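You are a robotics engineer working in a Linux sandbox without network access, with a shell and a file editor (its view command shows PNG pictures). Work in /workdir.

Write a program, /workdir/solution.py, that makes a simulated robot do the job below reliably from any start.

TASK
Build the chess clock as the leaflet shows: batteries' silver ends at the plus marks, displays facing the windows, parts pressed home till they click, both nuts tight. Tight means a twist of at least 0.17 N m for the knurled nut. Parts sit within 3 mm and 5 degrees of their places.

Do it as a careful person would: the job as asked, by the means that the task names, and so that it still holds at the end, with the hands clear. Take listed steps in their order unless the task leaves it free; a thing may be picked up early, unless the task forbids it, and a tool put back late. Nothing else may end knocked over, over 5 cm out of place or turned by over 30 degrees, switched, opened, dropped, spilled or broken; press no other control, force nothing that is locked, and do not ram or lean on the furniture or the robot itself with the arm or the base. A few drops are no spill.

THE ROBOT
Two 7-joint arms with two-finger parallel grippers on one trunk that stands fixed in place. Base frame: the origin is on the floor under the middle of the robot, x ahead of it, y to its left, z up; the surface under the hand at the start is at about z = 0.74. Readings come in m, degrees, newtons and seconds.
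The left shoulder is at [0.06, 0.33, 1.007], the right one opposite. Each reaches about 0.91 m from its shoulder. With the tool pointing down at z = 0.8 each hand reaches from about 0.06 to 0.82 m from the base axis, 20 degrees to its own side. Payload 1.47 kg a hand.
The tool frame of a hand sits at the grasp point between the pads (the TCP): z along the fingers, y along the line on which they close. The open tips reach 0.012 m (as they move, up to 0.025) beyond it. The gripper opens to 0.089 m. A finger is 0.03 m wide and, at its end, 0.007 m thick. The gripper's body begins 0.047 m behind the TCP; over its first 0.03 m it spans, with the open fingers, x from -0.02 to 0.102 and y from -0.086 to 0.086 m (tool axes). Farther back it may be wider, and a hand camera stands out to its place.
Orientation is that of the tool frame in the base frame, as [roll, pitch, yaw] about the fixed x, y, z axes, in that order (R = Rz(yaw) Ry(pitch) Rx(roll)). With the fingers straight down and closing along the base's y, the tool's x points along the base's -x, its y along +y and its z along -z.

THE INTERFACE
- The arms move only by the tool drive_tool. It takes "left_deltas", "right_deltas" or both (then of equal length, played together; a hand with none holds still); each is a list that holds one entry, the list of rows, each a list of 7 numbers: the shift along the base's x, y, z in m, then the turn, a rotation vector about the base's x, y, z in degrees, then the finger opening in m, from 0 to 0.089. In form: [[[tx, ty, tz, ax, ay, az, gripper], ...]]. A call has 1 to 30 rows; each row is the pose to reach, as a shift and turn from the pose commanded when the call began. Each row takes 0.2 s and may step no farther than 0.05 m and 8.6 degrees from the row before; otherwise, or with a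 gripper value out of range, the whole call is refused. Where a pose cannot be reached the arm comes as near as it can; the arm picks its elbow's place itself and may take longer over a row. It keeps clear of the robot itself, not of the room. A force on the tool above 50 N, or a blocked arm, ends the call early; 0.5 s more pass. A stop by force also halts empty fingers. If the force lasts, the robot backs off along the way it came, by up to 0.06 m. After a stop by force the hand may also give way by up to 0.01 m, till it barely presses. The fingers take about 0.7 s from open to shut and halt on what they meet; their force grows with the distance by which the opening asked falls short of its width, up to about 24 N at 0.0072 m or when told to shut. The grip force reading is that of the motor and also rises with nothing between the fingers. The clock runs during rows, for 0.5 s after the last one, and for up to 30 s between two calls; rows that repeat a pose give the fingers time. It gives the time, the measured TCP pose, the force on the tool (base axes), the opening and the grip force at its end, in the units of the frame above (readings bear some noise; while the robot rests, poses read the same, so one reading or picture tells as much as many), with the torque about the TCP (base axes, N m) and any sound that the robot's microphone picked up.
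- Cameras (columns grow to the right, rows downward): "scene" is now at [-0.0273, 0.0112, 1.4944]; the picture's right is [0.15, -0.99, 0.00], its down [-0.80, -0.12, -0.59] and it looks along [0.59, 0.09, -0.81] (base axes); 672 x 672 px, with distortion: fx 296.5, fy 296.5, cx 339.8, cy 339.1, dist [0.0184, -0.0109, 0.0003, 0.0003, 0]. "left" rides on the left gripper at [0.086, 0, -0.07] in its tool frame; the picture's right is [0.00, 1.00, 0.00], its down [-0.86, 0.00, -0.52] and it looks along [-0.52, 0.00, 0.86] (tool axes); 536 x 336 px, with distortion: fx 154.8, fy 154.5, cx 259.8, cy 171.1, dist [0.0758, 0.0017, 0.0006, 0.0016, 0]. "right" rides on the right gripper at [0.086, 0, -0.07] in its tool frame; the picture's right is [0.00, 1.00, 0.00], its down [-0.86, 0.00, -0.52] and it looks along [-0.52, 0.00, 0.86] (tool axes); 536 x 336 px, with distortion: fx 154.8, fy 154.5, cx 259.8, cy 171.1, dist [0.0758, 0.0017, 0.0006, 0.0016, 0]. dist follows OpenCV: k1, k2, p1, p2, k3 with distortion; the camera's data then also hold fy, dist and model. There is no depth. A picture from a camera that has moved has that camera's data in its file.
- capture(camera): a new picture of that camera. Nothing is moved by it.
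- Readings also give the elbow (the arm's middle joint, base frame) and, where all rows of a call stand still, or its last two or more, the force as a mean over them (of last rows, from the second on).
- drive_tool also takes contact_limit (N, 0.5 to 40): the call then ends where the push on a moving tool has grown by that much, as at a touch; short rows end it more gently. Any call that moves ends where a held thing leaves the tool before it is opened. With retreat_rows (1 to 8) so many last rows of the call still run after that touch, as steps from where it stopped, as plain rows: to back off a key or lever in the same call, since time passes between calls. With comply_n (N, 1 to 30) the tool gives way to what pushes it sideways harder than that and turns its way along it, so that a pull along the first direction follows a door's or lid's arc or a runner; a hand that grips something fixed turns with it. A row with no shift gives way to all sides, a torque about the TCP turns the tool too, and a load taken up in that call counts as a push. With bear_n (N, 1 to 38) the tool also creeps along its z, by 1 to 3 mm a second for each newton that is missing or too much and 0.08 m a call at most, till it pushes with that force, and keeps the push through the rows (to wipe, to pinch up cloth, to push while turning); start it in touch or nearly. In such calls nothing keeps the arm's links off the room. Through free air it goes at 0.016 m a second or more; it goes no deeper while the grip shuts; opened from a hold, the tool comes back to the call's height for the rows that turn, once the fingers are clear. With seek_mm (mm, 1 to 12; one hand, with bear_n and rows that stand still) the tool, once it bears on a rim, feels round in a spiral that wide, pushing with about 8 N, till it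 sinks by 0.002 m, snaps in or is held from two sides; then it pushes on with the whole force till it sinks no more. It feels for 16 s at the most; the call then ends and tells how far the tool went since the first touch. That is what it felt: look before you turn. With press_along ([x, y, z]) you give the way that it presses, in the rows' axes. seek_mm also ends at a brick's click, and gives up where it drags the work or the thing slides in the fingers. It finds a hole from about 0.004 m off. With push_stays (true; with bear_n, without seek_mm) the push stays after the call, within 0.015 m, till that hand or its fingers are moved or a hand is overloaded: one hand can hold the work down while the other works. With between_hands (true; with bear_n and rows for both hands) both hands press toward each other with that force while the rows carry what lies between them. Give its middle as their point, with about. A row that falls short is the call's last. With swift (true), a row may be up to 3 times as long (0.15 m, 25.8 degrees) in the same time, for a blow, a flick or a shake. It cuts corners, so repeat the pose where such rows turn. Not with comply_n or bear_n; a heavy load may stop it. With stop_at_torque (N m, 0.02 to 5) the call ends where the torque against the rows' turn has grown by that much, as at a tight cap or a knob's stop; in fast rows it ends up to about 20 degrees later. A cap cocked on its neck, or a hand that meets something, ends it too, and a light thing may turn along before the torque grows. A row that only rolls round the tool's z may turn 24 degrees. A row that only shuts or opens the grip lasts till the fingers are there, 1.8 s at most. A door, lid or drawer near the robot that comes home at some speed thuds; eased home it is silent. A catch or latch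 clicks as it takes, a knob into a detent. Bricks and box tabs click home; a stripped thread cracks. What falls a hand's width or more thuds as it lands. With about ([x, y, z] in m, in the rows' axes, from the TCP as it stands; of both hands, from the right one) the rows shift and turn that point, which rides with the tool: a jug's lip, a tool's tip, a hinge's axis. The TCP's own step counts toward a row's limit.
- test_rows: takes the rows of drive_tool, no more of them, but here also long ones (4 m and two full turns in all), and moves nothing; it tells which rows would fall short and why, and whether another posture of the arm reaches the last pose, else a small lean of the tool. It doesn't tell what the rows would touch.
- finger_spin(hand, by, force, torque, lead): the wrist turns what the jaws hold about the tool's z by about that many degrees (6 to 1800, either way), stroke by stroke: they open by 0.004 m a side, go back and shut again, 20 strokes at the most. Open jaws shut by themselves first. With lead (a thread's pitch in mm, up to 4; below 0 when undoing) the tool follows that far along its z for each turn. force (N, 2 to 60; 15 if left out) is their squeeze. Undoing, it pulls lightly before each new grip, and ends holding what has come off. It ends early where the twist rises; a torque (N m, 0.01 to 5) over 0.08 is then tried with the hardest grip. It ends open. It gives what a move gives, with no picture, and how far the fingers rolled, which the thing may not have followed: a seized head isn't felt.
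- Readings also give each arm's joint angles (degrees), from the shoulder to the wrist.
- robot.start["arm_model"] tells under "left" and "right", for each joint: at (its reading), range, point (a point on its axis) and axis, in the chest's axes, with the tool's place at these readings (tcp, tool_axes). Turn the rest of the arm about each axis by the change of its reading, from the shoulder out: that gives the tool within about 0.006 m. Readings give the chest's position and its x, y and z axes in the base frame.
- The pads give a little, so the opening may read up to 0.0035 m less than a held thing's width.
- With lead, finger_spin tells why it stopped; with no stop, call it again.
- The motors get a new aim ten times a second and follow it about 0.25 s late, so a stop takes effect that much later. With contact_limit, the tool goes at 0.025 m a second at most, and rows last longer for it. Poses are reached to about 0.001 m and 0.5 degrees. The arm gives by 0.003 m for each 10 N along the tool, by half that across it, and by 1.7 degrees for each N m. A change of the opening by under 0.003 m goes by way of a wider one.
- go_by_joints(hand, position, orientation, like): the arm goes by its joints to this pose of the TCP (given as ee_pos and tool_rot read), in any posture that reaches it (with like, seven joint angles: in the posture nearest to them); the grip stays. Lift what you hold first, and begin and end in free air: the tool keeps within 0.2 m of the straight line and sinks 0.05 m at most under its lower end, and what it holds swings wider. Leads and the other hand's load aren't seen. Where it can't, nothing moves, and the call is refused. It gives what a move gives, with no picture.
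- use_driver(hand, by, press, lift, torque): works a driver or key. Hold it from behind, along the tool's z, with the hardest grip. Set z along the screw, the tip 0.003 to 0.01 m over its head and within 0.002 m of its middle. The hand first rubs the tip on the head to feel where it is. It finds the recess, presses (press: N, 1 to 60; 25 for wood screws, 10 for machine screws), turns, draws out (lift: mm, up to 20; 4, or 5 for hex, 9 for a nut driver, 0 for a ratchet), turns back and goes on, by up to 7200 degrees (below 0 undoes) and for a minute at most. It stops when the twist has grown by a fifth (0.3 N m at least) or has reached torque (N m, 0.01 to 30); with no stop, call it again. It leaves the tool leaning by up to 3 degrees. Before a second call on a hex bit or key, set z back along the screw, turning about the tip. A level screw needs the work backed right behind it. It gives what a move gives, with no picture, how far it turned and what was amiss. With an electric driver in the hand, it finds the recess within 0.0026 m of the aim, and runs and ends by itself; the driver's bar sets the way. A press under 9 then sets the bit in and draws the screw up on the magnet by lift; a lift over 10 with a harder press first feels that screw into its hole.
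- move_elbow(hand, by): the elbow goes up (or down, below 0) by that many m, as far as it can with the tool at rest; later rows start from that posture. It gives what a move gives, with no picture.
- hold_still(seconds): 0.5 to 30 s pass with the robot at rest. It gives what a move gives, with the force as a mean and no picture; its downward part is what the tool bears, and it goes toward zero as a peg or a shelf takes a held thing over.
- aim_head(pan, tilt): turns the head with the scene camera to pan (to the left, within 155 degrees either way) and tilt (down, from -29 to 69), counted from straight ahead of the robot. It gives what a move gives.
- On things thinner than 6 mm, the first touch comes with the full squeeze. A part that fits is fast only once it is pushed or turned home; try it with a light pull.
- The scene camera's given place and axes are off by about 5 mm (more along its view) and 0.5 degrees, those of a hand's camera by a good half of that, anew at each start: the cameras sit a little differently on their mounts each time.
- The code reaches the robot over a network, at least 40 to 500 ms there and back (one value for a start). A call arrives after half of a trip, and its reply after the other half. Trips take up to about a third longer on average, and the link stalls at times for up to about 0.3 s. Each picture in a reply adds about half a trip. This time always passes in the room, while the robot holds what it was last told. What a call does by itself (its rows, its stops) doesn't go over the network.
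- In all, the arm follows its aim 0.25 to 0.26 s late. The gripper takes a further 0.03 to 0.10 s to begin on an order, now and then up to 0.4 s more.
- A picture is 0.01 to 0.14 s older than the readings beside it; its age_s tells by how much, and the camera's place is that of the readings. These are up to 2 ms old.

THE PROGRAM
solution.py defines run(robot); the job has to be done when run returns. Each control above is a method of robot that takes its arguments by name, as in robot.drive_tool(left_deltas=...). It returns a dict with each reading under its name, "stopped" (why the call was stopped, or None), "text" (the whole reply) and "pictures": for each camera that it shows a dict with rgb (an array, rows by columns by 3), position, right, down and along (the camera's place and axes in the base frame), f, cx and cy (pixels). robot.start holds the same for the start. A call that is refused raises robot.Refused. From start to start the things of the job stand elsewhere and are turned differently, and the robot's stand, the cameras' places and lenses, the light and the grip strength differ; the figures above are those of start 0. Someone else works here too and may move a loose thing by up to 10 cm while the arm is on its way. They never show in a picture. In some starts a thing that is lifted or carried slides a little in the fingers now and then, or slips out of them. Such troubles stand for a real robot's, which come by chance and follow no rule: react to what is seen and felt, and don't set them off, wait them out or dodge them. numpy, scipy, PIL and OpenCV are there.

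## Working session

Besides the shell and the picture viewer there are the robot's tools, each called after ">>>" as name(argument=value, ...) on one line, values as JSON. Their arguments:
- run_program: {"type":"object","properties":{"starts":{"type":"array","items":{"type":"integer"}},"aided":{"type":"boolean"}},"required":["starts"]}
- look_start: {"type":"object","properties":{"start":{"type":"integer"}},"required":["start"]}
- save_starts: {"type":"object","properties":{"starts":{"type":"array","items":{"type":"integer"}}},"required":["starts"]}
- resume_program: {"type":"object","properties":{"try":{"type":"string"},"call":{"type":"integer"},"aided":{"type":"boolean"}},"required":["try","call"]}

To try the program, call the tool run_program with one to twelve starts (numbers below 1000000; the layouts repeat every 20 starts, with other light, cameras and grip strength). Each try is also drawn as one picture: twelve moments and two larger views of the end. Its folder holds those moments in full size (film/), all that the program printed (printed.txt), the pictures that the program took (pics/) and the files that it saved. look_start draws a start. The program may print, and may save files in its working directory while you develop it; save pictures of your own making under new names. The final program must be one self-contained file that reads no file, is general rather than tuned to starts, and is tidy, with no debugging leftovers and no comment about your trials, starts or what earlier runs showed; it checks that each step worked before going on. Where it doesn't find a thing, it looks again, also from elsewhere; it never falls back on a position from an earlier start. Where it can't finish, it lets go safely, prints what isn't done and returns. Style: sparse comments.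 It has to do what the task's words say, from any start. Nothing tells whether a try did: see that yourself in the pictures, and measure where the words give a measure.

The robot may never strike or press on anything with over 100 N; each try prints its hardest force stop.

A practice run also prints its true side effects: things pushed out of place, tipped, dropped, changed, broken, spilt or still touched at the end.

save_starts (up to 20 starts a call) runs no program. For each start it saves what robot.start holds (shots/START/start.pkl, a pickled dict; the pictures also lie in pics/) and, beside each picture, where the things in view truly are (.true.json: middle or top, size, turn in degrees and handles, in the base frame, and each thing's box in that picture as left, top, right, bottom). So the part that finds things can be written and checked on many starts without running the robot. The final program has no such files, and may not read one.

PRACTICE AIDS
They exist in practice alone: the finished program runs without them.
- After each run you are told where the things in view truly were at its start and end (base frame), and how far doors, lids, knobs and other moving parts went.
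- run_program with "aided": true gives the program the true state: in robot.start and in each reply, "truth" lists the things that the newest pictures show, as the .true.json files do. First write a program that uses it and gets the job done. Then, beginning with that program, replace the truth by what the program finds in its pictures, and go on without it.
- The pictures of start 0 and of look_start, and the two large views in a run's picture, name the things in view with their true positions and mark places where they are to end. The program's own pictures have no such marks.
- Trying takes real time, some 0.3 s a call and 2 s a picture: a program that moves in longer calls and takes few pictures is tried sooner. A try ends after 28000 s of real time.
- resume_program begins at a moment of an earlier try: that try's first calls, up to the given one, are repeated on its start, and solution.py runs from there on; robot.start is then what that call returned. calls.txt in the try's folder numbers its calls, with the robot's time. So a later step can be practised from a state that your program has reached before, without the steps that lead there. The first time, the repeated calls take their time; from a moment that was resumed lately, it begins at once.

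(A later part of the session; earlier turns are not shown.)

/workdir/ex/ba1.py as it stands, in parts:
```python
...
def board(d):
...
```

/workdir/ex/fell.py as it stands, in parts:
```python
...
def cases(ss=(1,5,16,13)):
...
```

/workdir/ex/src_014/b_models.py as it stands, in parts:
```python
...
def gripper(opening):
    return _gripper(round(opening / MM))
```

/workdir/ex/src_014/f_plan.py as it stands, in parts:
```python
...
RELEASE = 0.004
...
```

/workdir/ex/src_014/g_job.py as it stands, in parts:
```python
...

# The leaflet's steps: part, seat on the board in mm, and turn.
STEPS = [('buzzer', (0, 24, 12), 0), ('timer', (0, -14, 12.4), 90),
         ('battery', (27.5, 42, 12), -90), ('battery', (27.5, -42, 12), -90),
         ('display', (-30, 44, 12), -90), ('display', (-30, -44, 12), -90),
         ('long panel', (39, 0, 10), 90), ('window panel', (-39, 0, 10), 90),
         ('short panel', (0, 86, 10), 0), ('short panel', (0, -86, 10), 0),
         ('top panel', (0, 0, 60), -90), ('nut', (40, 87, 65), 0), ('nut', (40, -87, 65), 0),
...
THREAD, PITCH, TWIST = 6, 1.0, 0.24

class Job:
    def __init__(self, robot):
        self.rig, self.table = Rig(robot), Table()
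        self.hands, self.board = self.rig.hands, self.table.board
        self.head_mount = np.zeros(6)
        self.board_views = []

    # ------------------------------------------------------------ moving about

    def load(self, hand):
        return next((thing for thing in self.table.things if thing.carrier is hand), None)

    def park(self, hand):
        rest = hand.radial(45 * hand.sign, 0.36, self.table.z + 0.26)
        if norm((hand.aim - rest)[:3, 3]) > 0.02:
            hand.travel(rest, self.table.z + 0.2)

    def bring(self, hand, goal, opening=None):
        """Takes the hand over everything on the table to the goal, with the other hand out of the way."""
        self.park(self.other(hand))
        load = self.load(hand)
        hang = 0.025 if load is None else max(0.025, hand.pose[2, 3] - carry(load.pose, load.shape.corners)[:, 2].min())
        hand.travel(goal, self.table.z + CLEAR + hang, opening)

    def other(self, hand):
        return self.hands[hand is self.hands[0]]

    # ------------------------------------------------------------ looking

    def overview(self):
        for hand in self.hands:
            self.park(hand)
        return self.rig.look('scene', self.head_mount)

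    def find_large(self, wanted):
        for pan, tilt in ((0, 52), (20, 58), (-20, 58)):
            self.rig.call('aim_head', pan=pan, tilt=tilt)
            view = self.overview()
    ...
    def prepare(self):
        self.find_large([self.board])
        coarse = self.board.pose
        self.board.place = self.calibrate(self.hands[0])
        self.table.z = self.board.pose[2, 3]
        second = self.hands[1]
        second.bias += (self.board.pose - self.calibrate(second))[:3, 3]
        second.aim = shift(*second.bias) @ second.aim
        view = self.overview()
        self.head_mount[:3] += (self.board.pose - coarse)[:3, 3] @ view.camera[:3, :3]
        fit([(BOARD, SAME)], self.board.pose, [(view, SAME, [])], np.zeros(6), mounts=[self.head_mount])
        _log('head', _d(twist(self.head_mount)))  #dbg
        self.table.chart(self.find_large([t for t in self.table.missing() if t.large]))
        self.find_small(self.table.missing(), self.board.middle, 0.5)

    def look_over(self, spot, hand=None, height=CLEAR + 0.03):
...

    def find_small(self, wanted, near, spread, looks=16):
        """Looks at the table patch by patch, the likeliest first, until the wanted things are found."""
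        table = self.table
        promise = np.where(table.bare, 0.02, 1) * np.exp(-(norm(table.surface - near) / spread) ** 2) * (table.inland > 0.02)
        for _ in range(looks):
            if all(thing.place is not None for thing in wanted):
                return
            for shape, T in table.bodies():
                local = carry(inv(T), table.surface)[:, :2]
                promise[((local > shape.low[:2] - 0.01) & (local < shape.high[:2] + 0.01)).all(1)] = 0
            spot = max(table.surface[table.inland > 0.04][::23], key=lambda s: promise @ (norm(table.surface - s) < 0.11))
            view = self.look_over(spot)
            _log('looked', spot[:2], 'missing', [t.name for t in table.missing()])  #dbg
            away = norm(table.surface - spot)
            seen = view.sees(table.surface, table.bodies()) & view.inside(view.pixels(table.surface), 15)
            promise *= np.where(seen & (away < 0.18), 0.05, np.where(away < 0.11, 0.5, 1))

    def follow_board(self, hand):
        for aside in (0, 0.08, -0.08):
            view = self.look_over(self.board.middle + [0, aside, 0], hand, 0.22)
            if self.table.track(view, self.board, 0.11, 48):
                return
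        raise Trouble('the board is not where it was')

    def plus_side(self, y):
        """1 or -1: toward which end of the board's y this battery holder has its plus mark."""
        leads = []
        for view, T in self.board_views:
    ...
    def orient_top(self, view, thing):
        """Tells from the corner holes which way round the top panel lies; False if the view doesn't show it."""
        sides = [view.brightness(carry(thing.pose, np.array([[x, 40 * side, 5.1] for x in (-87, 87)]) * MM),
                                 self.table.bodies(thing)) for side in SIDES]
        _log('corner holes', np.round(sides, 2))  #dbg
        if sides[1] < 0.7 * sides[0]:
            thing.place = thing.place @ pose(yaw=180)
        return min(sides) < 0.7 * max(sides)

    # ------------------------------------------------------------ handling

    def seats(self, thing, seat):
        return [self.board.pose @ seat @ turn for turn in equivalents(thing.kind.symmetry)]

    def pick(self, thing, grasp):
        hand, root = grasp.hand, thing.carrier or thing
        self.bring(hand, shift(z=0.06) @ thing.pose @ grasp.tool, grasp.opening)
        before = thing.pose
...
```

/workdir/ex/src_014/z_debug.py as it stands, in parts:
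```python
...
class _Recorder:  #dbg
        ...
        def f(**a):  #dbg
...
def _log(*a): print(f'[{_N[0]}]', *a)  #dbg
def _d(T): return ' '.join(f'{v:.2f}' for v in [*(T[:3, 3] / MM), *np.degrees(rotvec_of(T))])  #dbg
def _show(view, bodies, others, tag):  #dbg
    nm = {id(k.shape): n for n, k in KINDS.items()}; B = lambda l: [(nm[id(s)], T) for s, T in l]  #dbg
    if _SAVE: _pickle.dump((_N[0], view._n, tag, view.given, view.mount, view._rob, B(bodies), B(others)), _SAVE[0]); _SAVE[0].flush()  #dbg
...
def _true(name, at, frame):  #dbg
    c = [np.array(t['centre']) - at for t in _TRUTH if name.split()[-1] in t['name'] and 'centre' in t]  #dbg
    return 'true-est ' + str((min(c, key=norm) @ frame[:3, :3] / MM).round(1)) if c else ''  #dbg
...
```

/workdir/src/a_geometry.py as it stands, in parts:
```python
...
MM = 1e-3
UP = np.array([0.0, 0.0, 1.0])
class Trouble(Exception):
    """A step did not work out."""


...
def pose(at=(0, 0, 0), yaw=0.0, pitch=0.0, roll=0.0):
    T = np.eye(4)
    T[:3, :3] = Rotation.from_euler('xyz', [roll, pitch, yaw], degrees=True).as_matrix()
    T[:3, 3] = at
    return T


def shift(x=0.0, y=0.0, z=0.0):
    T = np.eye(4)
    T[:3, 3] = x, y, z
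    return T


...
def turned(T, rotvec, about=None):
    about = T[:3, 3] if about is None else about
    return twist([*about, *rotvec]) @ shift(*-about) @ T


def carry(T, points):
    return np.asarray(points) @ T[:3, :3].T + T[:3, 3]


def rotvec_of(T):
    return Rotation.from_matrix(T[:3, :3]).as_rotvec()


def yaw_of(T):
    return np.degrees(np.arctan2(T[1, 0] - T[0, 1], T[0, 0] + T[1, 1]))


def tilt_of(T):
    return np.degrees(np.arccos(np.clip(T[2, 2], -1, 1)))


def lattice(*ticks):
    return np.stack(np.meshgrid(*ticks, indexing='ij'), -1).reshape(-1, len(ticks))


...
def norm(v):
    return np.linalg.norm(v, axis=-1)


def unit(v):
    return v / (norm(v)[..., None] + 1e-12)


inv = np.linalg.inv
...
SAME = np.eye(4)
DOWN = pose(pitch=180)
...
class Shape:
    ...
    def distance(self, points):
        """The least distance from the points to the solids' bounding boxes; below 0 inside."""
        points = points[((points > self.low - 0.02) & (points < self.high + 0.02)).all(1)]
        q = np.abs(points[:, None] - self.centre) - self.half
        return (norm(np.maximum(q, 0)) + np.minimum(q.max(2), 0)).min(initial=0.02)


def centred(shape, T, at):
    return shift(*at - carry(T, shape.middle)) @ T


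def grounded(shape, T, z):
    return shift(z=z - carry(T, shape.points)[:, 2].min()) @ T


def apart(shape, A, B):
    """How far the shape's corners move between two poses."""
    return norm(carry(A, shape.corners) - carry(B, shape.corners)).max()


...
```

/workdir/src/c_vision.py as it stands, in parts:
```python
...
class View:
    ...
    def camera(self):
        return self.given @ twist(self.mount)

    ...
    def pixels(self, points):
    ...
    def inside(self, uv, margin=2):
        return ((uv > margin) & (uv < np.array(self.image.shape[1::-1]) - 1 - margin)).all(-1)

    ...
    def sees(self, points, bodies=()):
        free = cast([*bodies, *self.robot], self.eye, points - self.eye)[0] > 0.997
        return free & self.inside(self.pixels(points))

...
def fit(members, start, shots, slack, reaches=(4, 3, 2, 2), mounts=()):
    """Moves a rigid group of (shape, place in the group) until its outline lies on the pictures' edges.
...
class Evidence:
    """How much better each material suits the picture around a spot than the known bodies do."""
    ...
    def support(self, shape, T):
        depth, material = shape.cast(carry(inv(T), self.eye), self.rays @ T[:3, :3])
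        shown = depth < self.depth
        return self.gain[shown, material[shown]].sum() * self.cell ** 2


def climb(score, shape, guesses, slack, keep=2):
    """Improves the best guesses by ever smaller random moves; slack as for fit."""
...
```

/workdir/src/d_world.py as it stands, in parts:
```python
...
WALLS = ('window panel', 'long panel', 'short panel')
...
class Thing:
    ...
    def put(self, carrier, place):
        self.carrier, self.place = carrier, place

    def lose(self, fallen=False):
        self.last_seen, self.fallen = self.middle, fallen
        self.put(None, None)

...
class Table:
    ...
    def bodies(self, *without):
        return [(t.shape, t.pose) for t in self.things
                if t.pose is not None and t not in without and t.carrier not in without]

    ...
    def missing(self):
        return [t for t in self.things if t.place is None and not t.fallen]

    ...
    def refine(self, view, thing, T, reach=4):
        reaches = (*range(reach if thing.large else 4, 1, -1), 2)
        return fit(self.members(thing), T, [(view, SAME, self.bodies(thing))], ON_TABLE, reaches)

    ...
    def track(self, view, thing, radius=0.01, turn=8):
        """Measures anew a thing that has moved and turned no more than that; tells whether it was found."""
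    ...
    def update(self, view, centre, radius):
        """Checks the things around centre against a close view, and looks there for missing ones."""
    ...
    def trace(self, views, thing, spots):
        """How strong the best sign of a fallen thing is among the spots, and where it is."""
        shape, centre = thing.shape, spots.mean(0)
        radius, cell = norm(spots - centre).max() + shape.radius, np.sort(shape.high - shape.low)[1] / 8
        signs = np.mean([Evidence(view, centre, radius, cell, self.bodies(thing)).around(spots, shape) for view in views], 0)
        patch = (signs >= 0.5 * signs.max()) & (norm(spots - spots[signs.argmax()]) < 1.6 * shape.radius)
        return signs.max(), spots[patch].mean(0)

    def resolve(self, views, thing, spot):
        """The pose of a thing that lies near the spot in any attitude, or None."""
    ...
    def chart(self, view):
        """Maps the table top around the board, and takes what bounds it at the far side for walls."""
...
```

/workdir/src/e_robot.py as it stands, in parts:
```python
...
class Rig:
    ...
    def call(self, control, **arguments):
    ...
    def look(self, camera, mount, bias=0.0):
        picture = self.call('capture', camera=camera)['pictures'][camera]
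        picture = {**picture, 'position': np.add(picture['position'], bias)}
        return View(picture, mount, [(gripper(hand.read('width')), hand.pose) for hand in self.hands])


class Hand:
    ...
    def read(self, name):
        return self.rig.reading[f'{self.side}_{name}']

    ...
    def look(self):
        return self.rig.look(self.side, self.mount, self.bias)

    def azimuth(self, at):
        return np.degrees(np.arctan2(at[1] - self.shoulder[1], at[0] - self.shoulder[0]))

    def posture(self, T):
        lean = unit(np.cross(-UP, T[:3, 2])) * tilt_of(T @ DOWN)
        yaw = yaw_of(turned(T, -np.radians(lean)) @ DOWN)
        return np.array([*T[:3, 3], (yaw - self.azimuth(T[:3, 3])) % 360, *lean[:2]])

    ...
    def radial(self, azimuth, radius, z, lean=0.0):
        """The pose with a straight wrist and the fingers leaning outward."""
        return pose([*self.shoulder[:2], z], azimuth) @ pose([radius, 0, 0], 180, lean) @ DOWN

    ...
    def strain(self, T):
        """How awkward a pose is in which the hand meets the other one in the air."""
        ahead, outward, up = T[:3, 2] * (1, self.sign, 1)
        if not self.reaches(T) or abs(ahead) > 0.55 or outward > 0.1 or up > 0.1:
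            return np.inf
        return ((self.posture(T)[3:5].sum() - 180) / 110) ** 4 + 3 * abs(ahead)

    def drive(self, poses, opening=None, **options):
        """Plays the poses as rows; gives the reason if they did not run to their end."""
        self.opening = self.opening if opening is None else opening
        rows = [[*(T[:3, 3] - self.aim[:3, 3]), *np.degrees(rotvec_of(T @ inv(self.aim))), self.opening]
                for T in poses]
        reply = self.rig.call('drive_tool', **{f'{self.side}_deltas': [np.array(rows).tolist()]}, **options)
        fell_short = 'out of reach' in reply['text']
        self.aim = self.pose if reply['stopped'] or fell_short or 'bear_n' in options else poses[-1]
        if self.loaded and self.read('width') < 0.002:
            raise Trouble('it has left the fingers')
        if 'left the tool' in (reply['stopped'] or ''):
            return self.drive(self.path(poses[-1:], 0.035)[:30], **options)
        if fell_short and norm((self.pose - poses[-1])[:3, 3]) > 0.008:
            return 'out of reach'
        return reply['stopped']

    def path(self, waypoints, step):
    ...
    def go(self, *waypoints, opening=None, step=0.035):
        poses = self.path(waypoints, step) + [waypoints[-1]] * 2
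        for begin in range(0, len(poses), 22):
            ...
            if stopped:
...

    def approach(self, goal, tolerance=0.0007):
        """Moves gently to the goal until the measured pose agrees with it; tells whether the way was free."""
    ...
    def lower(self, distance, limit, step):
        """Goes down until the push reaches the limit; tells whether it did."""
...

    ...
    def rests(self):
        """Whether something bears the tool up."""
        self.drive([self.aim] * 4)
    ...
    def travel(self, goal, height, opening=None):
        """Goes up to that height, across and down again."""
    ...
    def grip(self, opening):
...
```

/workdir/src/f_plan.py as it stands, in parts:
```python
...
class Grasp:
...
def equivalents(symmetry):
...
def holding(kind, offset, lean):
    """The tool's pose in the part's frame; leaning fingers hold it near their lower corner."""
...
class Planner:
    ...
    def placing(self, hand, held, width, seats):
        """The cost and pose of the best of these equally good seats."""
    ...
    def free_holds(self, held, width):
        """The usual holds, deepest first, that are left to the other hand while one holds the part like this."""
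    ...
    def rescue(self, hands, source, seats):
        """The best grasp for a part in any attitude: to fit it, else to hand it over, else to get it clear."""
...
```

```bash
cd /workdir && python3 - <<'E'
def sub(f,a,b):
    s=open(f).read();assert a in s,(f,a);open(f,'w').write(s.replace(a,b,1))
sub('src/e_robot.py',"            return self.drive(self.path(poses[-1:], 0.035)[:30], **options)","            return self.drive(poses[np.abs(poses - self.aim).sum((1, 2)).argmin():], **options)")
s=open('src/g_job.py').read()
steps=s[s.index('# The leaflet'):s.index('CLEAR =')]
scout=s[s.index('class Job:'):s.index('    # ------------------------------------------------------------ handling')]
scout=scout.replace('class Job:\n','class Scout:\n    """Moves the hands over the table and keeps track of what is on it."""\n\n').replace('    # ------------------------------------------------------------ moving about\n\n','').replace('    # ------------------------------------------------------------ looking\n\n','')
a=scout.index('    def find_small');b=scout.index('    def follow_board')
scout=scout[:a]+'''    def sweep(self, near, spread, looks):
        """Looks at the table patch by patch, the likeliest first; yields each view and its patch's middle."""
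        table = self.table
        promise = np.where(table.bare, 0.02, 1) * np.exp(-norm(table.surface - near) / spread) * (table.inland > 0.02)
        for _ in range(looks):
            for shape, T in table.bodies():
                local = carry(inv(T), table.surface)[:, :2]
                promise[((local > shape.low[:2] - 0.01) & (local < shape.high[:2] + 0.01)).all(1)] = 0
            spot = max(table.surface[table.inland > 0.04][::23], key=lambda s: promise @ (norm(table.surface - s) < 0.11))
            view = self.look_over(spot)
            _log('looked', spot[:2], 'missing', [t.name for t in table.missing()])  #dbg
            yield view, spot
            away = norm(table.surface - spot)
            seen = view.sees(table.surface, table.bodies()) & view.inside(view.pixels(table.surface), 15)
            promise *= np.where(seen & (away < 0.18), 0.05, np.where(away < 0.11, 0.5, 1))

    def survey(self, thing, spot):
        """Looks at the spot from three sides; gives the thing's pose if it lies there in any attitude."""
        hand, planner, views = min(self.hands, key=lambda h: norm(spot - h.shoulder)), Planner(self.table, thing), []
        lowest = max(spot[2] + min(thing.shape.radius, 0.06) + 0.04, self.table.z + 0.06)
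        for bearing in sorted((75, 180, 285), reverse=bool(hand.posture(hand.aim)[3] > 180)):
            for lean, rise in product((0, 15, 30), (0, 0.025, 0.05, 0.08)):
                goal = hand.radial(hand.azimuth(spot), max(0.25, norm((spot - hand.shoulder)[:2])), lowest + rise, lean)
                goal = goal @ pose(yaw=180 - bearing) @ shift(-0.025)
                if planner.cost(hand, shift(z=-0.01) @ goal, 0.0, 0.05) < 2.5:
                    self.bring(hand, goal, 0.0)
                    views.append(hand.look())
                    break
        return self.table.resolve(views, thing, spot) if len(views) > 1 else None

    def find(self, thing):
        """Looks for a thing that has been moved or has fallen."""
        table, near = self.table, thing.last_seen
        if not thing.fallen and thing.large:
            self.find_large([thing])
        elif not thing.fallen and near is not None:
            self.look_over(near)
        elif thing.fallen:
            thing.place = self.survey(thing, np.array([*near[:2], table.z + 0.02]))
        if thing.place is not None:
            return
        table.chart(self.overview())
        tried = []
        for view, middle in self.sweep(self.board.middle if near is None else near, 0.12, 16):
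            spots = table.surface[(norm(table.surface - middle) < 0.18) & (table.inland > 0.008)] + 0.008 * UP
            for spot in tried:
                spots = spots[norm(spots - spot) > 0.04]
            sign, spot = table.trace([view], thing, spots)
            _log('  trace', round(sign, 2), spot, _true(thing.name, spot, SAME))  #dbg
            if thing.place is None and sign > 0.08:
                thing.fallen, thing.place = True, self.survey(thing, spot)
                tried.append(spot)
            if thing.place is not None:
                return
        raise Defeat('it is nowhere to be seen')

'''+scout[b:]
scout=scout.replace('''        self.find_small(self.table.missing(), self.board.middle, 0.5)
''','''        for _ in self.sweep(self.board.middle, 0.5, 16):
            if not self.table.missing():
                break
''').replace('''    def follow_board(self, hand):
        for aside in (0, 0.08, -0.08):
            view = self.look_over(self.board.middle + [0, aside, 0], hand, 0.22)
            if self.table.track(view, self.board, 0.11, 48):
                return
''','''    def follow_board(self, hand):
        """Measures the board's pose anew, from where the hand is if it can; gives the view that showed it."""
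        view = hand.look()
        if self.table.track(view, self.board):
            return view
        for aside in (0, 0.08, -0.08):
            view = self.look_over(self.board.middle + [0, aside, 0], hand, 0.22)
            if self.table.track(view, self.board, 0.11, 48):
                return view
''')
open('src/g_scout.py','w').write('# ---------------------------------------------------------------- looking around\n\nCLEAR = 0.105\n\n\n'+scout.rstrip('\n')+'\n\n\n')
sub('src/a_geometry.py','''    """A step did not work out."""
''','''    """A step did not work out, and may be tried again."""


class Defeat(Exception):
    """A step cannot be done."""
''')
open('src/h_job.py','w').write('''# ---------------------------------------------------------------- handling parts

class Handler(Scout):
    """Picks parts up, measures how they are held and changes the hold."""

    def pick(self, thing, grasp):
        if not np.isfinite(grasp.cost):
            raise Defeat('neither hand can get at it')
        hand, root = grasp.hand, thing.carrier or thing
        closing = (thing.pose @ grasp.tool)[:3, 1]
        back = unit(UP - closing[2] * closing)
        self.bring(hand, shift(*0.06 * back) @ thing.pose @ grasp.tool, grasp.opening)
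        before = thing.pose
        self.table.update(hand.look(), thing.middle, 0.07)
        if thing.pose is None or apart(thing.shape, before, thing.pose) > 0.012:
            raise Trouble('it is not where it was')
        goal = thing.pose @ grasp.tool
        free = hand.approach(shift(*0.022 * back) @ goal, 0.001) and hand.approach(goal)
        result = self.table.refine(hand.look(), root, root.pose)
        _log('  between', free, round(result.support, 2), result.count, _d(inv(root.pose) @ result.pose))  #dbg
        if result.support < 0.4 and result.count > 40 and not thing.fallen:
            raise Trouble('it is not between the fingers')
        if free or norm((hand.pose - goal)[:3, 3]) < 0.003:
            hand.grip(0.0)
        slip = (inv(hand.pose) @ goal)[:3, 3]
        _log('gripped', thing.name, hand.read('width'), slip / MM, hand.read('ft_force'))  #dbg
        thing.haunts += [thing.pose] * (thing.carrier is not None)
        if abs(hand.read('width') - grasp.width) > 0.0032:
            hand.grip(grasp.opening)
            thing.lose(fallen=True)
            raise Trouble('the fingers did not close on it')
        thing.put(hand, shift(slip[0], 0, slip[2]) @ grasp.held)
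        hand.loaded = True
        hand.go(shift(*0.01 * back) @ hand.aim, shift(*0.02 * back) @ hand.aim, step=0.015)

    def check_hold(self, hand, view):
        """Measures where the part is between the fingers; tells whether it is about where it was."""
        thing = self.load(hand)
        result = fit([(thing.shape, SAME)], thing.place, [(view, hand.pose, self.table.bodies(thing))],
                     np.array([0.001, 0.0008, 0.0004, 0.1, 0.3, 0.4]))
        _log('hold', thing.name, round(result.support, 2), result.count, ((result.pose - thing.place)[:3, 3] / MM).round(1), np.degrees(rotvec_of(result.pose @ inv(thing.place))).round(2), _true(thing.name, carry(hand.pose @ result.pose, thing.shape.middle), hand.pose))  #dbg
        _show(view, [(thing.shape, hand.pose @ result.pose)], self.table.bodies(thing), 'hold')  #dbg
        steady = result.count < 20 or result.support > 0.45 and apart(thing.shape, thing.place, result.pose) < 0.0027
        if result.support > 0.6 and result.count > 30:
            thing.place = result.pose
        return steady

    def measure(self, thing, shots, steady):
        """Measures from views of another camera how the part is held, widely unless the hold is steady."""
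        shape, starts = thing.shape, [thing.place]
        if not steady:
            evidence = [(Evidence(view, carry(frame @ thing.place, shape.middle), 1.3 * shape.radius + 0.012,
                                  shape.radius / 20, []), frame) for view, frame, _ in shots]
            guesses = [shift(z=z) @ turned(thing.place, [0, pitch, 0], 0.02 * UP)
                       for z, pitch in lattice([-0.003, 0.002, 0.008], np.linspace(-0.5, 0.5, 11))]
            starts += climb(lambda T: sum(e.support(shape, frame @ T) for e, frame in evidence), shape, guesses,
                            np.array([0.002, 0, 0.002, 0, 4, 0]), 3)
            starts += [shift(z=z) @ thing.place for z in (-0.002, 0.002, 0.004, 0.006, 0.008)]
        keyed = thing.name == 'buzzer'
        slack = np.array([0.003, 0.001, 0.003, 0.5, 5, 20 if keyed else 0.5])

        def best_of(places):
            return max((fit([(shape, SAME)], T, shots, slack, (6, 4, 3, 2, 2)) for T in places),
                       key=lambda result: result.support * np.sqrt(result.count))

        best = best_of(starts)
        if keyed:
            best = best_of(best.pose @ pose(yaw=yaw) for yaw in range(0, 90, 15))
        _log('  shown', round(best.support, 2), best.count, _d(inv(thing.place) @ best.pose), _true(thing.name, carry(shots[-1][1] @ best.pose, shape.middle), shots[-1][1]))  #dbg
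        for v, F, _ in shots: _show(v, [(shape, F @ best.pose)], [], 'shown')  #dbg
        if best.support > 0.4:
            thing.place = best.pose

    def present(self, hand, steady):
        """Shows the held part to the other hand's camera."""
        thing, watcher = self.load(hand), self.other(hand)
        stage = np.array([0.42, -0.1 * hand.sign, self.table.z + 0.265])
        swings = (78, 102) if thing.shape.radius < 0.025 else (0, 25)
        hand.travel(pose(stage + [0, 0.16 * hand.sign, 0.02], 180 + swings[0] * hand.sign) @ DOWN, self.table.z + 0.2)
        post = stage - [0, (0.014 + 0.4 * thing.shape.radius * thing.large) * hand.sign, 0.072]
        watcher.travel(pose(post, -90 * hand.sign, 80) @ DOWN, post[2])
        shots = []
        for swing in swings:
            T = pose(stage, 180 + swing * hand.sign) @ DOWN
            part = T @ thing.place
            T = turned(T, unit(np.cross(part[:3, 2], UP)) * np.radians(min(tilt_of(part), 20)))
            hand.go(centred(thing.shape, T @ thing.place, stage) @ inv(thing.place))
            shots.append((watcher.look(), hand.pose, []))
        self.measure(thing, shots, steady)
        hand.go(shift(y=0.12 * hand.sign) @ hand.aim)
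        self.park(watcher)

    def hand_over(self, giver, holds):
        """Passes the part to the other hand, which takes it in one of these holds."""
        thing, taker = self.load(giver), self.other(giver)
        width, body = thing.kind.width * MM, gripper(giver.read('width')).points
        body = carry(inv(thing.place), body[body[:, 2] < -0.02])
        options = []
        for rank, held in enumerate(holds):
            cost = rank / 4 - 300 * gripper(width + 0.012).distance(carry(held, body))
            for lean, roll in product((90, 65, 45, 20, 0), range(0, 360, 30)):
                T = pose(yaw=-90 * giver.sign, pitch=-lean) @ pose(yaw=roll) @ DOWN
                part = centred(thing.shape, T @ thing.place, np.array([0.45, 0, self.table.z + 0.26]))
                options.append((cost + giver.strain(part @ inv(thing.place)) + taker.strain(part @ inv(held)), part, held))
        cost, part, held = min(options, key=first)
        _log('HANDOVER', thing.name, cost, giver.posture(part @ inv(thing.place)).round(2), taker.posture(part @ inv(held)).round(2))  #dbg
        if not np.isfinite(cost):
            return self.set_down(giver)
        self.park(taker)
        giver.travel(part @ inv(thing.place), self.table.z + 0.22)
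        ready = part @ inv(held) @ shift(z=-0.04)
        taker.go(shift(y=0.12 * taker.sign) @ ready, ready, opening=width + 0.012)
        self.measure(thing, [(hand.look(), giver.pose, []) for hand in self.hands], True)
        taker.approach(thing.pose @ inv(held))
        taker.grip(0.0)
        _log('  taken', taker.read('width'), _d(inv(taker.pose) @ thing.pose @ inv(held)), taker.read('ft_force'))  #dbg
        taken = abs(taker.read('width') - width) < 0.002
        if taken:
            slip = (inv(taker.pose) @ thing.pose - held)[:3, 3]
            thing.put(taker, shift(slip[0], 0, slip[2]) @ held)
            taker.loaded = True
        leaver = giver if taken else taker
        leaver.grip(max(leaver.read('width'), 0 if taken else width) + 0.01)
        away = leaver.aim @ shift(z=-0.05)
        leaver.go(away, shift(y=0.1 * leaver.sign) @ away, step=0.015)
        return self.park(leaver)

    def free_spot(self, thing):
        """A clear place on the table that both hands reach."""
        table = self.table
        points = np.concatenate([carry(T, shape.points[::9]) for shape, T in table.bodies(thing)] + [table.surface[~table.bare]])
        spots = table.surface[table.inland > thing.shape.radius + 0.04][::3]
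        room = np.array([norm(points[:, :2] - spot[:2]).min() for spot in spots]) - thing.shape.radius
        far = np.max([norm(spots - hand.shoulder) for hand in self.hands], 0)
        return spots[np.argmin(np.maximum(far, 0.68) - 6 * np.minimum(room, 0.04))]

    def set_down(self, hand, sure=False):
        """Puts the held part on a free spot, upright if the hold allows it."""
        thing, opening = self.load(hand), hand.read('width') + 0.008
        spot, planner = self.free_spot(thing), Planner(self.table, thing)
        options = []
        for yaw, (penalty, attitude) in product(range(0, 360, 30), ((0, SAME), (AWKWARD, DOWN @ thing.place))):
            rest = grounded(thing.shape, centred(thing.shape, pose(yaw=yaw) @ attitude, spot), self.table.z)
            options.append((penalty + planner.cost(hand, rest @ inv(thing.place), opening, 0.08), rest))
        rest = min(options, key=first)[1]
        _log('SETDOWN', thing.name, spot, tilt_of(rest))  #dbg
        self.bring(hand, shift(z=0.035) @ rest @ inv(thing.place))
        hand.lower(0.038, 2.5, 0.002)
        hand.grip(opening)
        thing.put(None, rest)
        if not sure or tilt_of(rest) > 1:
            thing.lose(fallen=True)
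        hand.rise(0.06)

    def back_off(self):
        """Lifts the hands off the work and takes note of a part that has left them."""
        for hand in self.hands:
            thing = self.load(hand)
            if thing and (hand.read('width') < 0.002 or not hand.loaded):
                _log('LOST', thing.name, thing.middle)  #dbg
                thing.lose(fallen=True)
                hand.grip(max(hand.opening, 0.004))
            if hand.pose[2, 3] < self.table.z + 0.15:
                hand.rise(self.table.z + 0.16 - hand.pose[2, 3])
        if norm((self.hands[0].pose - self.hands[1].pose)[:3, 3]) < 0.2:
            for hand in self.hands:
                away = hand.aim @ shift(z=-0.04)
                hand.go(away, shift(y=0.1 * hand.sign) @ away)


# ---------------------------------------------------------------- the job

'''+steps+'''THREAD, PITCH = 6, 1.0      # mm
TWISTS = (0.24, 0.24, 0.24, 0.21, 0.21, 0.19)   # N m; less where the fingers slip on the knurl


class Job(Handler):
    def seats(self, thing, seat):
        symmetry = 90 if thing.name == 'buzzer' and thing.carrier else thing.kind.symmetry
        return [self.board.pose @ seat @ turn for turn in equivalents(symmetry)]

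    def gap(self, thing, seat):
        """How far the part still stands above its seat."""
        return (inv(self.board.pose @ seat) @ thing.pose)[2, 3]

    def fetch(self, thing, seat):
        """Picks the part up; one that no hand can take to its seat is first moved nearer."""
        if thing.name == 'top panel':
            self.orient_top(self.look_over(thing.middle), thing)
        planner, seats = Planner(self.table, thing), self.seats(thing, seat)
        grasp = Grasp(np.inf)
        if tilt_of(thing.pose) < 5:
            grasp = planner.best(self.hands, thing.pose, seats, **dict(leans=(0,)) if thing.name == 'nut' else {})
        if grasp.cost > AWKWARD and thing.fallen:
            grasp = min(grasp, planner.rescue(self.hands, thing.pose, seats), key=lambda g: g.cost)
        relayed = grasp.cost > 30 and not thing.fallen
        if relayed:
            spot = self.free_spot(thing)
            grasp = planner.best(self.hands, thing.pose, [pose(spot, yaw) for yaw in range(0, 360, 30)])
        _log('PLAN', thing.name, round(grasp.cost, 2), grasp.hand and (grasp.hand.side, grasp.opening, grasp.hand.posture(thing.pose @ grasp.tool).round(2), _d(grasp.held)), 'RELAY' * bool(relayed))  #dbg
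        self.pick(thing, grasp)
        if relayed:
            self.set_down(grasp.hand, sure=True)

    def align(self, hand, seat, measured):
        """Brings the held part to just above its seat."""
        thing = self.load(hand)
        depth = thing.kind.depth * MM

        def above(height):
            return shift(z=height) @ self.board.pose @ seat @ inv(thing.place)

        high = max(depth + 0.025, 0.09 - seat[2, 3])
        aside = -0.1 * self.board.pose[:3, 0] * (thing.name == 'top panel')
        self.bring(hand, shift(*aside) @ above(high))
        if not self.check_hold(hand, self.follow_board(hand)) and not measured:
            raise Trouble('it has moved in the fingers')
        if apart(thing.shape, thing.pose, above(high) @ thing.place) > 0.006:
            hand.travel(above(high), hand.aim[2, 3])
        hand.approach(above(depth + 0.002), 0.0007 if 'panel' in thing.name else 0.0012)

    def wiggle(self, hand, length, sink=0.0, **options):
        """Rubs the part lightly around on its seat's rim."""
        part, rows = self.load(hand).pose, []
        for t in np.linspace(0, 1, 29)[1:]:
            size = min(1, 5 * t, 5 * (1 - t))
            move = size * length * np.sin(7 * np.pi * t), size * 0.0013 * np.sin(9 * np.pi * t), -sink * np.sqrt(t)
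            rows.append(part @ pose(move, 0.4 * size * np.sin(4 * np.pi * t)) @ inv(part) @ hand.aim)
        hand.drive(rows, **options)

    def slide_in(self, hand, thing, seat):
        """Feels a panel into its grooves or over its studs, and pushes it down."""
        for _ in range(7):
            if hand.lower(0.004, 2.5, 0.0008) or hand.rests():
                _log('  rests', _d(inv(self.board.pose @ seat) @ thing.pose), hand.read('mean force') if not self.rig.reading['stopped'] else '')  #dbg
                self.wiggle(hand, 0.002 if thing.name in WALLS else 0.0013, 0.0015)
            elif self.gap(thing, seat) < thing.kind.depth * MM - 0.004:
                break
        else:
            raise Trouble('it did not enter')
        hand.lower(self.gap(thing, seat) + 0.012, 10, 0.003)
        _log('push', _d(inv(self.board.pose @ seat) @ thing.pose))  #dbg
        if self.gap(thing, seat) > 0.002:
            raise Trouble('it sticks')

    def press_in(self, hand, thing, seat):
        clicks = self.rig.clicks
        hand.drive([hand.aim] * 3, bear_n=14, seek_mm=3, press_along=[0, 0, -1])
        _log('seek', _d(inv(self.board.pose @ seat) @ thing.pose))  #dbg
        if self.rig.clicks == clicks and self.gap(thing, seat) < thing.kind.depth * MM - 0.002:
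            hand.lower(self.gap(thing, seat) + 0.009, 20, 0.001)
            _log('push', _d(inv(self.board.pose @ seat) @ thing.pose))  #dbg
        if self.rig.clicks == clicks:
            raise Trouble('it did not click home')

    def screw_on(self, hand, nut, seat):
        """Sets the nut on its stud and runs it down until it is tight."""
        hand.lower(0.008, 2.5, 0.0006)
        _log('touch', _d(inv(self.board.pose @ seat) @ nut.pose))  #dbg
        for length in (0.0012, 0.002):
            if self.gap(nut, seat) > (THREAD + 1) * MM:
                self.wiggle(hand, length, bear_n=2.5, press_along=[0, 0, -1])
                _log('wiggle', _d(inv(self.board.pose @ seat) @ nut.pose))  #dbg
        if self.gap(nut, seat) > (THREAD + 2) * MM:
            raise Trouble('it did not go on its stud')
        hand.loaded, rolled = False, 0
        for torque in TWISTS:
            reply = self.rig.call('finger_spin', hand=hand.side, by=900, lead=PITCH, torque=torque)
            hand.aim, hand.opening = hand.pose, nut.kind.width * MM + 0.012
            rolled += reply['fingers rolled']
            nut.put(self.board, shift(z=max(0, THREAD - rolled / 360 * PITCH) * MM) @ seat)
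            self.table.track(hand.look(), self.board)
            _log('   nut', rolled, reply['stopped'], _true('nut', nut.middle, SAME))  #dbg
            if 'twist' in (reply['stopped'] or '') and self.gap(nut, seat) < 0.002:
                return
            if hand.read('width') < nut.kind.width * MM:
                break
            centre = nut.pose @ holding(nut.kind, 0, 0)
            hand.approach(turned(centre, np.radians(yaw_of(hand.pose @ inv(centre))) * UP))
        hand.rise(0.08)
        self.verify(hand, nut)
        raise Defeat('it does not come tight')

    def verify(self, hand, thing):
        """Makes sure by sight that the part is where it has been put on the board."""
        result = self.table.refine(self.follow_board(hand), thing, thing.pose)
        _log('  verify', thing.name, round(result.support, 2), result.count, round(apart(thing.shape, thing.pose, result.pose) / MM, 1))  #dbg
        if result.count > 40 and (result.support < 0.35 or norm((thing.pose - result.pose)[:3, 3]) > 0.003):
            found = self.survey(thing, thing.middle)
            if found is not None and norm(carry(found, thing.shape.middle) - thing.middle) > 0.005:
                thing.put(None, found)
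                thing.fallen = True
                raise Trouble('it is not in its place')

    def insert(self, hand, seat, measured):
        thing = self.load(hand)
        self.align(hand, seat, measured)
        if thing.name == 'nut':
            self.screw_on(hand, thing, seat)
        else:
            (self.slide_in if 'panel' in thing.name else self.press_in)(hand, thing, seat)
            hand.grip(hand.read('width') + RELEASE)
        thing.put(self.board, seat)
        hand.rise(0.08)
        self.verify(hand, thing)
        _log('DONE', thing.name, 'board', _d(self.board.pose), _true(thing.name, thing.middle, self.board.pose))  #dbg

    def advance(self, thing, seat):
        """Takes the part one stage nearer to its seat, from wherever it is."""
        if thing.carrier not in self.hands:
            if thing.pose is None:
                self.find(thing.carrier or thing)
                _log('FOUND', thing.name, thing.middle, round(tilt_of(thing.pose)), _true(thing.name, thing.middle, SAME))  #dbg
            if 'panel' in thing.name and min(apart(thing.shape, thing.pose, T) for T in self.seats(thing, seat)) < 0.0025:
                return thing.put(self.board, seat)
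            thing.misses = 0
            return self.fetch(thing, seat)
        hand, planner = thing.carrier, Planner(self.table, thing)
        steady = self.check_hold(hand, hand.look()) and not thing.misses
        fitting = planner.placing(hand, thing.place, hand.read('width'), self.seats(thing, seat))[0] < 2 * AWKWARD
        if fitting and thing.misses < 3 and (not steady or thing.name == 'buzzer'):
            self.present(hand, steady)
        cost, goal = planner.placing(hand, thing.place, hand.read('width'), self.seats(thing, seat))
        off_axis = thing.name == 'nut' and (norm(thing.place[:2, 3]) > 0.0025 or tilt_of(thing.place @ DOWN) > 4)
        _log('  onward', steady, round(cost, 1), off_axis)  #dbg
        if cost < 2 * AWKWARD and thing.misses < 3 and not off_axis:
            thing.misses += 1
            return self.insert(hand, inv(self.board.pose) @ goal, not steady)
        holds = planner.free_holds(thing.place, hand.read('width'))
        return self.hand_over(hand, holds) if holds else self.set_down(hand)

    def fit_part(self, thing, seat):
        troubled = False
        thing.haunts = [self.board.pose @ seat]
        for _ in range(20):
            try:
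                if troubled:
                    self.back_off()
                troubled = False
                if thing.carrier is self.board:
                    return
                self.advance(thing, seat)
            except Trouble as trouble:
                print(f'The {thing.name}: {trouble}.')
                _log('TROUBLE', thing.name, trouble)  #dbg
                troubled = True
        raise Defeat('too many attempts have failed')

    def withdraw(self):
        """Lets go of whatever is held and takes the hands away."""
        with suppress(Trouble):
            self.back_off()
        for hand in sorted(self.hands, key=lambda h: not h.loaded):
            with suppress(Trouble):
                if hand.loaded:
                    self.set_down(hand)
                self.park(hand)

    def build(self):
        steps = list(STEPS)
        try:
            self.prepare()
            while steps:
                name, at, yaw = steps[0]
                thing = next(t for t in self.table.things if t.name == name and t.carrier is not self.board)
                self.fit_part(thing, pose(np.array(at) * MM, 90 * self.plus_side(at[1]) if name == 'battery' else yaw))
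                del steps[0]
            print('The clock is built.')
        except (Trouble, Defeat) as reason:
            print(f'Stopped at the {steps[0][0]}: {reason}. Not fitted:', ', '.join(step[0] for step in steps))
        self.withdraw()


def run(robot):
    Job(robot).build()
''')
import os;os.remove('src/g_job.py')
E
./build.sh; cat > ex/t_res.py <<'E'
import sys,time,io,contextlib,pickle;sys.path[:0]=['/workdir','/workdir/ex']
import numpy as np
from fell import cases
rng=np.random.default_rng(1);out=[]
for G,s,n,name,t,vs,o,mv in cases([int(a) for a in sys.argv[1:]]):
    th=G['Thing'](name);c=np.array(t['centre']);t0=time.time();tb=G['Table']();tb.bodies=lambda *a:o
    with contextlib.redirect_stdout(io.StringIO()) as f:T=tb.resolve(vs,th,c+rng.normal(size=3)*.015)
    L=[l.split() for l in f.getvalue().split('\n') if l]
    tk=np.arange(-.12,.12,.008);sg,sp=tb.trace(vs[:1],th,G['lattice'](c[0]+tk,c[1]+tk,[.748]))
    print(s,n,name[:8],t['tilt'],'->',T is not None and f"t{G['tilt_of'](T):.0f} e{np.linalg.norm(G['carry'](T,th.shape.middle)-c)*1e3:.1f}",' '.join(L[-1][2:7]),f'{time.time()-t0:.0f}s trace {sg:.2f} {np.linalg.norm(sp-c)*1e3:.0f}',flush=True)
    if T is not None:out.append((name,T,[(next(k for k,v in G['KINDS'].items() if v.shape is s_),T_) for s_,T_ in o]))
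pickle.dump(out,open(f'ex/fallen{sys.argv[1]}.pkl','wb'))
E
export OMP_NUM_THREADS=1; (python3 ex/t_res.py 1 13 > /tmp/a 2>&1 & python3 ex/t_res.py 5 16 > /tmp/b 2>&1; wait); cat /tmp/a /tmp/b
```

```text
1746 solution.py
1 66 buzzer 0 -> False 0 1.74 0.17 189 0.87 14s trace 0.64 138
1 117 nut 0 -> t0 e0.8 0.05 2.79 0.93 888 0.39 14s trace 0.39 3
1 141 white bu 0 -> t180 e46.1 0.05 2.7 0.92 845 0.15 14s trace 0.29 82
1 170 display 0 -> False 0.05 1.97 0.15 1525 -0.22 12s trace 0.58 144
1 194 red butt 90 -> t89 e2.2 0 2.48 0.75 546 0.52 14s trace 0.47 4
1 230 black bu 180 -> False 0 1.91 0.13 819 0.36 14s trace 0.71 133
1 256 display 90 -> t90 e0.8 0.05 2.87 0.98 805 0.54 14s trace 0.57 6
1 295 window p 90 -> t90 e0.5 0.05 2.72 0.72 1326 0.49 14s trace 0.54 104
13 183 display 12 -> t13 e0.5 0 2.36 0.89 466 0.26 19s trace 0.29 34
5 69 timer 0 -> t0 e0.5 0.05 2.81 0.93 915 0.42 22s trace 0.34 2
5 139 white bu 0 -> t0 e0.5 0.05 2.62 0.89 674 0.16 13s trace 0.32 2
5 166 battery 15 -> False 0.05 1.58 0.11 340 -0.11 14s trace 0.58 63
5 191 display 90 -> t90 e0.9 0.05 2.8 0.92 804 0.52 13s trace 0.54 5
5 214 red butt 0 -> t0 e0.5 0.05 2.73 0.96 553 0.48 16s trace 0.45 4
5 239 nut 0 -> t0 e0.7 0.05 2.69 0.84 889 0.34 16s trace 0.36 3
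5 264 black bu 86 -> t96 e2.4 0 2.53 0.76 643 0.52 13s trace 0.41 9
5 288 display 90 -> t90 e1.0 0.05 2.8 0.93 802 0.51 14s trace 0.51 6
5 332 window p 1 -> False 0 1.79 0.32 278 0.19 8s trace 0.28 139
16 62 buzzer 0 -> False 0 1.75 0.17 362 0.35 14s trace 0.67 91
16 86 timer 70 -> False 0.05 1.76 0.0 1185 -0.22 16s trace 0.71 108
16 140 white bu 0 -> t0 e0.9 0.05 2.61 0.86 671 0.22 12s trace 0.37 0
16 186 red butt 0 -> False 0.05 2.05 0.42 541 0.01 11s trace 0.02 29
16 210 nut 90 -> False 0 2.27 0.53 766 0.27 12s trace 0.30 77
16 233 black bu 180 -> t180 e0.8 0.05 2.92 0.98 881 0.66 15s trace 0.56 2
16 257 display 90 -> False 0 2.02 0.14 895 0.61 11s trace 0.58 5
16 279 short pa 0 -> False 0.05 1.79 0.47 333 -0.16 4s trace 0.24 121
```

```bash
cd /workdir; ls; wc -l src/*; cat build.sh; ls keep ex
```

```text
build.sh
ex
f
keep
lg
pics
runs
shots
solution.py
src
start0
tl.py
v
  206 src/a_geometry.py
   79 src/b_models.py
  262 src/c_vision.py
  266 src/d_world.py
  162 src/e_robot.py
  148 src/f_plan.py
  196 src/g_scout.py
  384 src/h_job.py
   43 src/z_debug.py
 1746 total
#!/bin/bash
# ./build.sh -> dev build ; ./build.sh final -> stripped
cd /workdir
if [ "$1" = final ]; then cat src/[a-y]_*.py | grep -v '#dbg$' > solution.py; else cat src/*.py > solution.py; fi
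python3 -c "import ast;ast.parse(open('solution.py').read())" && wc -l solution.py
ex:
ba0.py
ba1.pkl
ba1.py
ba1_a.pkl
ba1_b.pkl
base.py
dims.py
drift.py
fallen1.pkl
fallen5.pkl
fell.py
jj.py
pv.py
reach.py
replay.py
res0.py
seeks.py
shows.py
slides.py
src_014
t_buz.py
t_buz2.py
t_cal.py
t_cal2.py
t_chart.py
t_dims.py
t_fing.py
t_flip.py
t_plan.py
t_plus.py
t_res.py
t_scene.py
t_surv.py
top.py
tq.py
vis0.py
x_drop.py
x_settle.py

keep:
004
005a
005b
006
008
009
010
012
013
014
```

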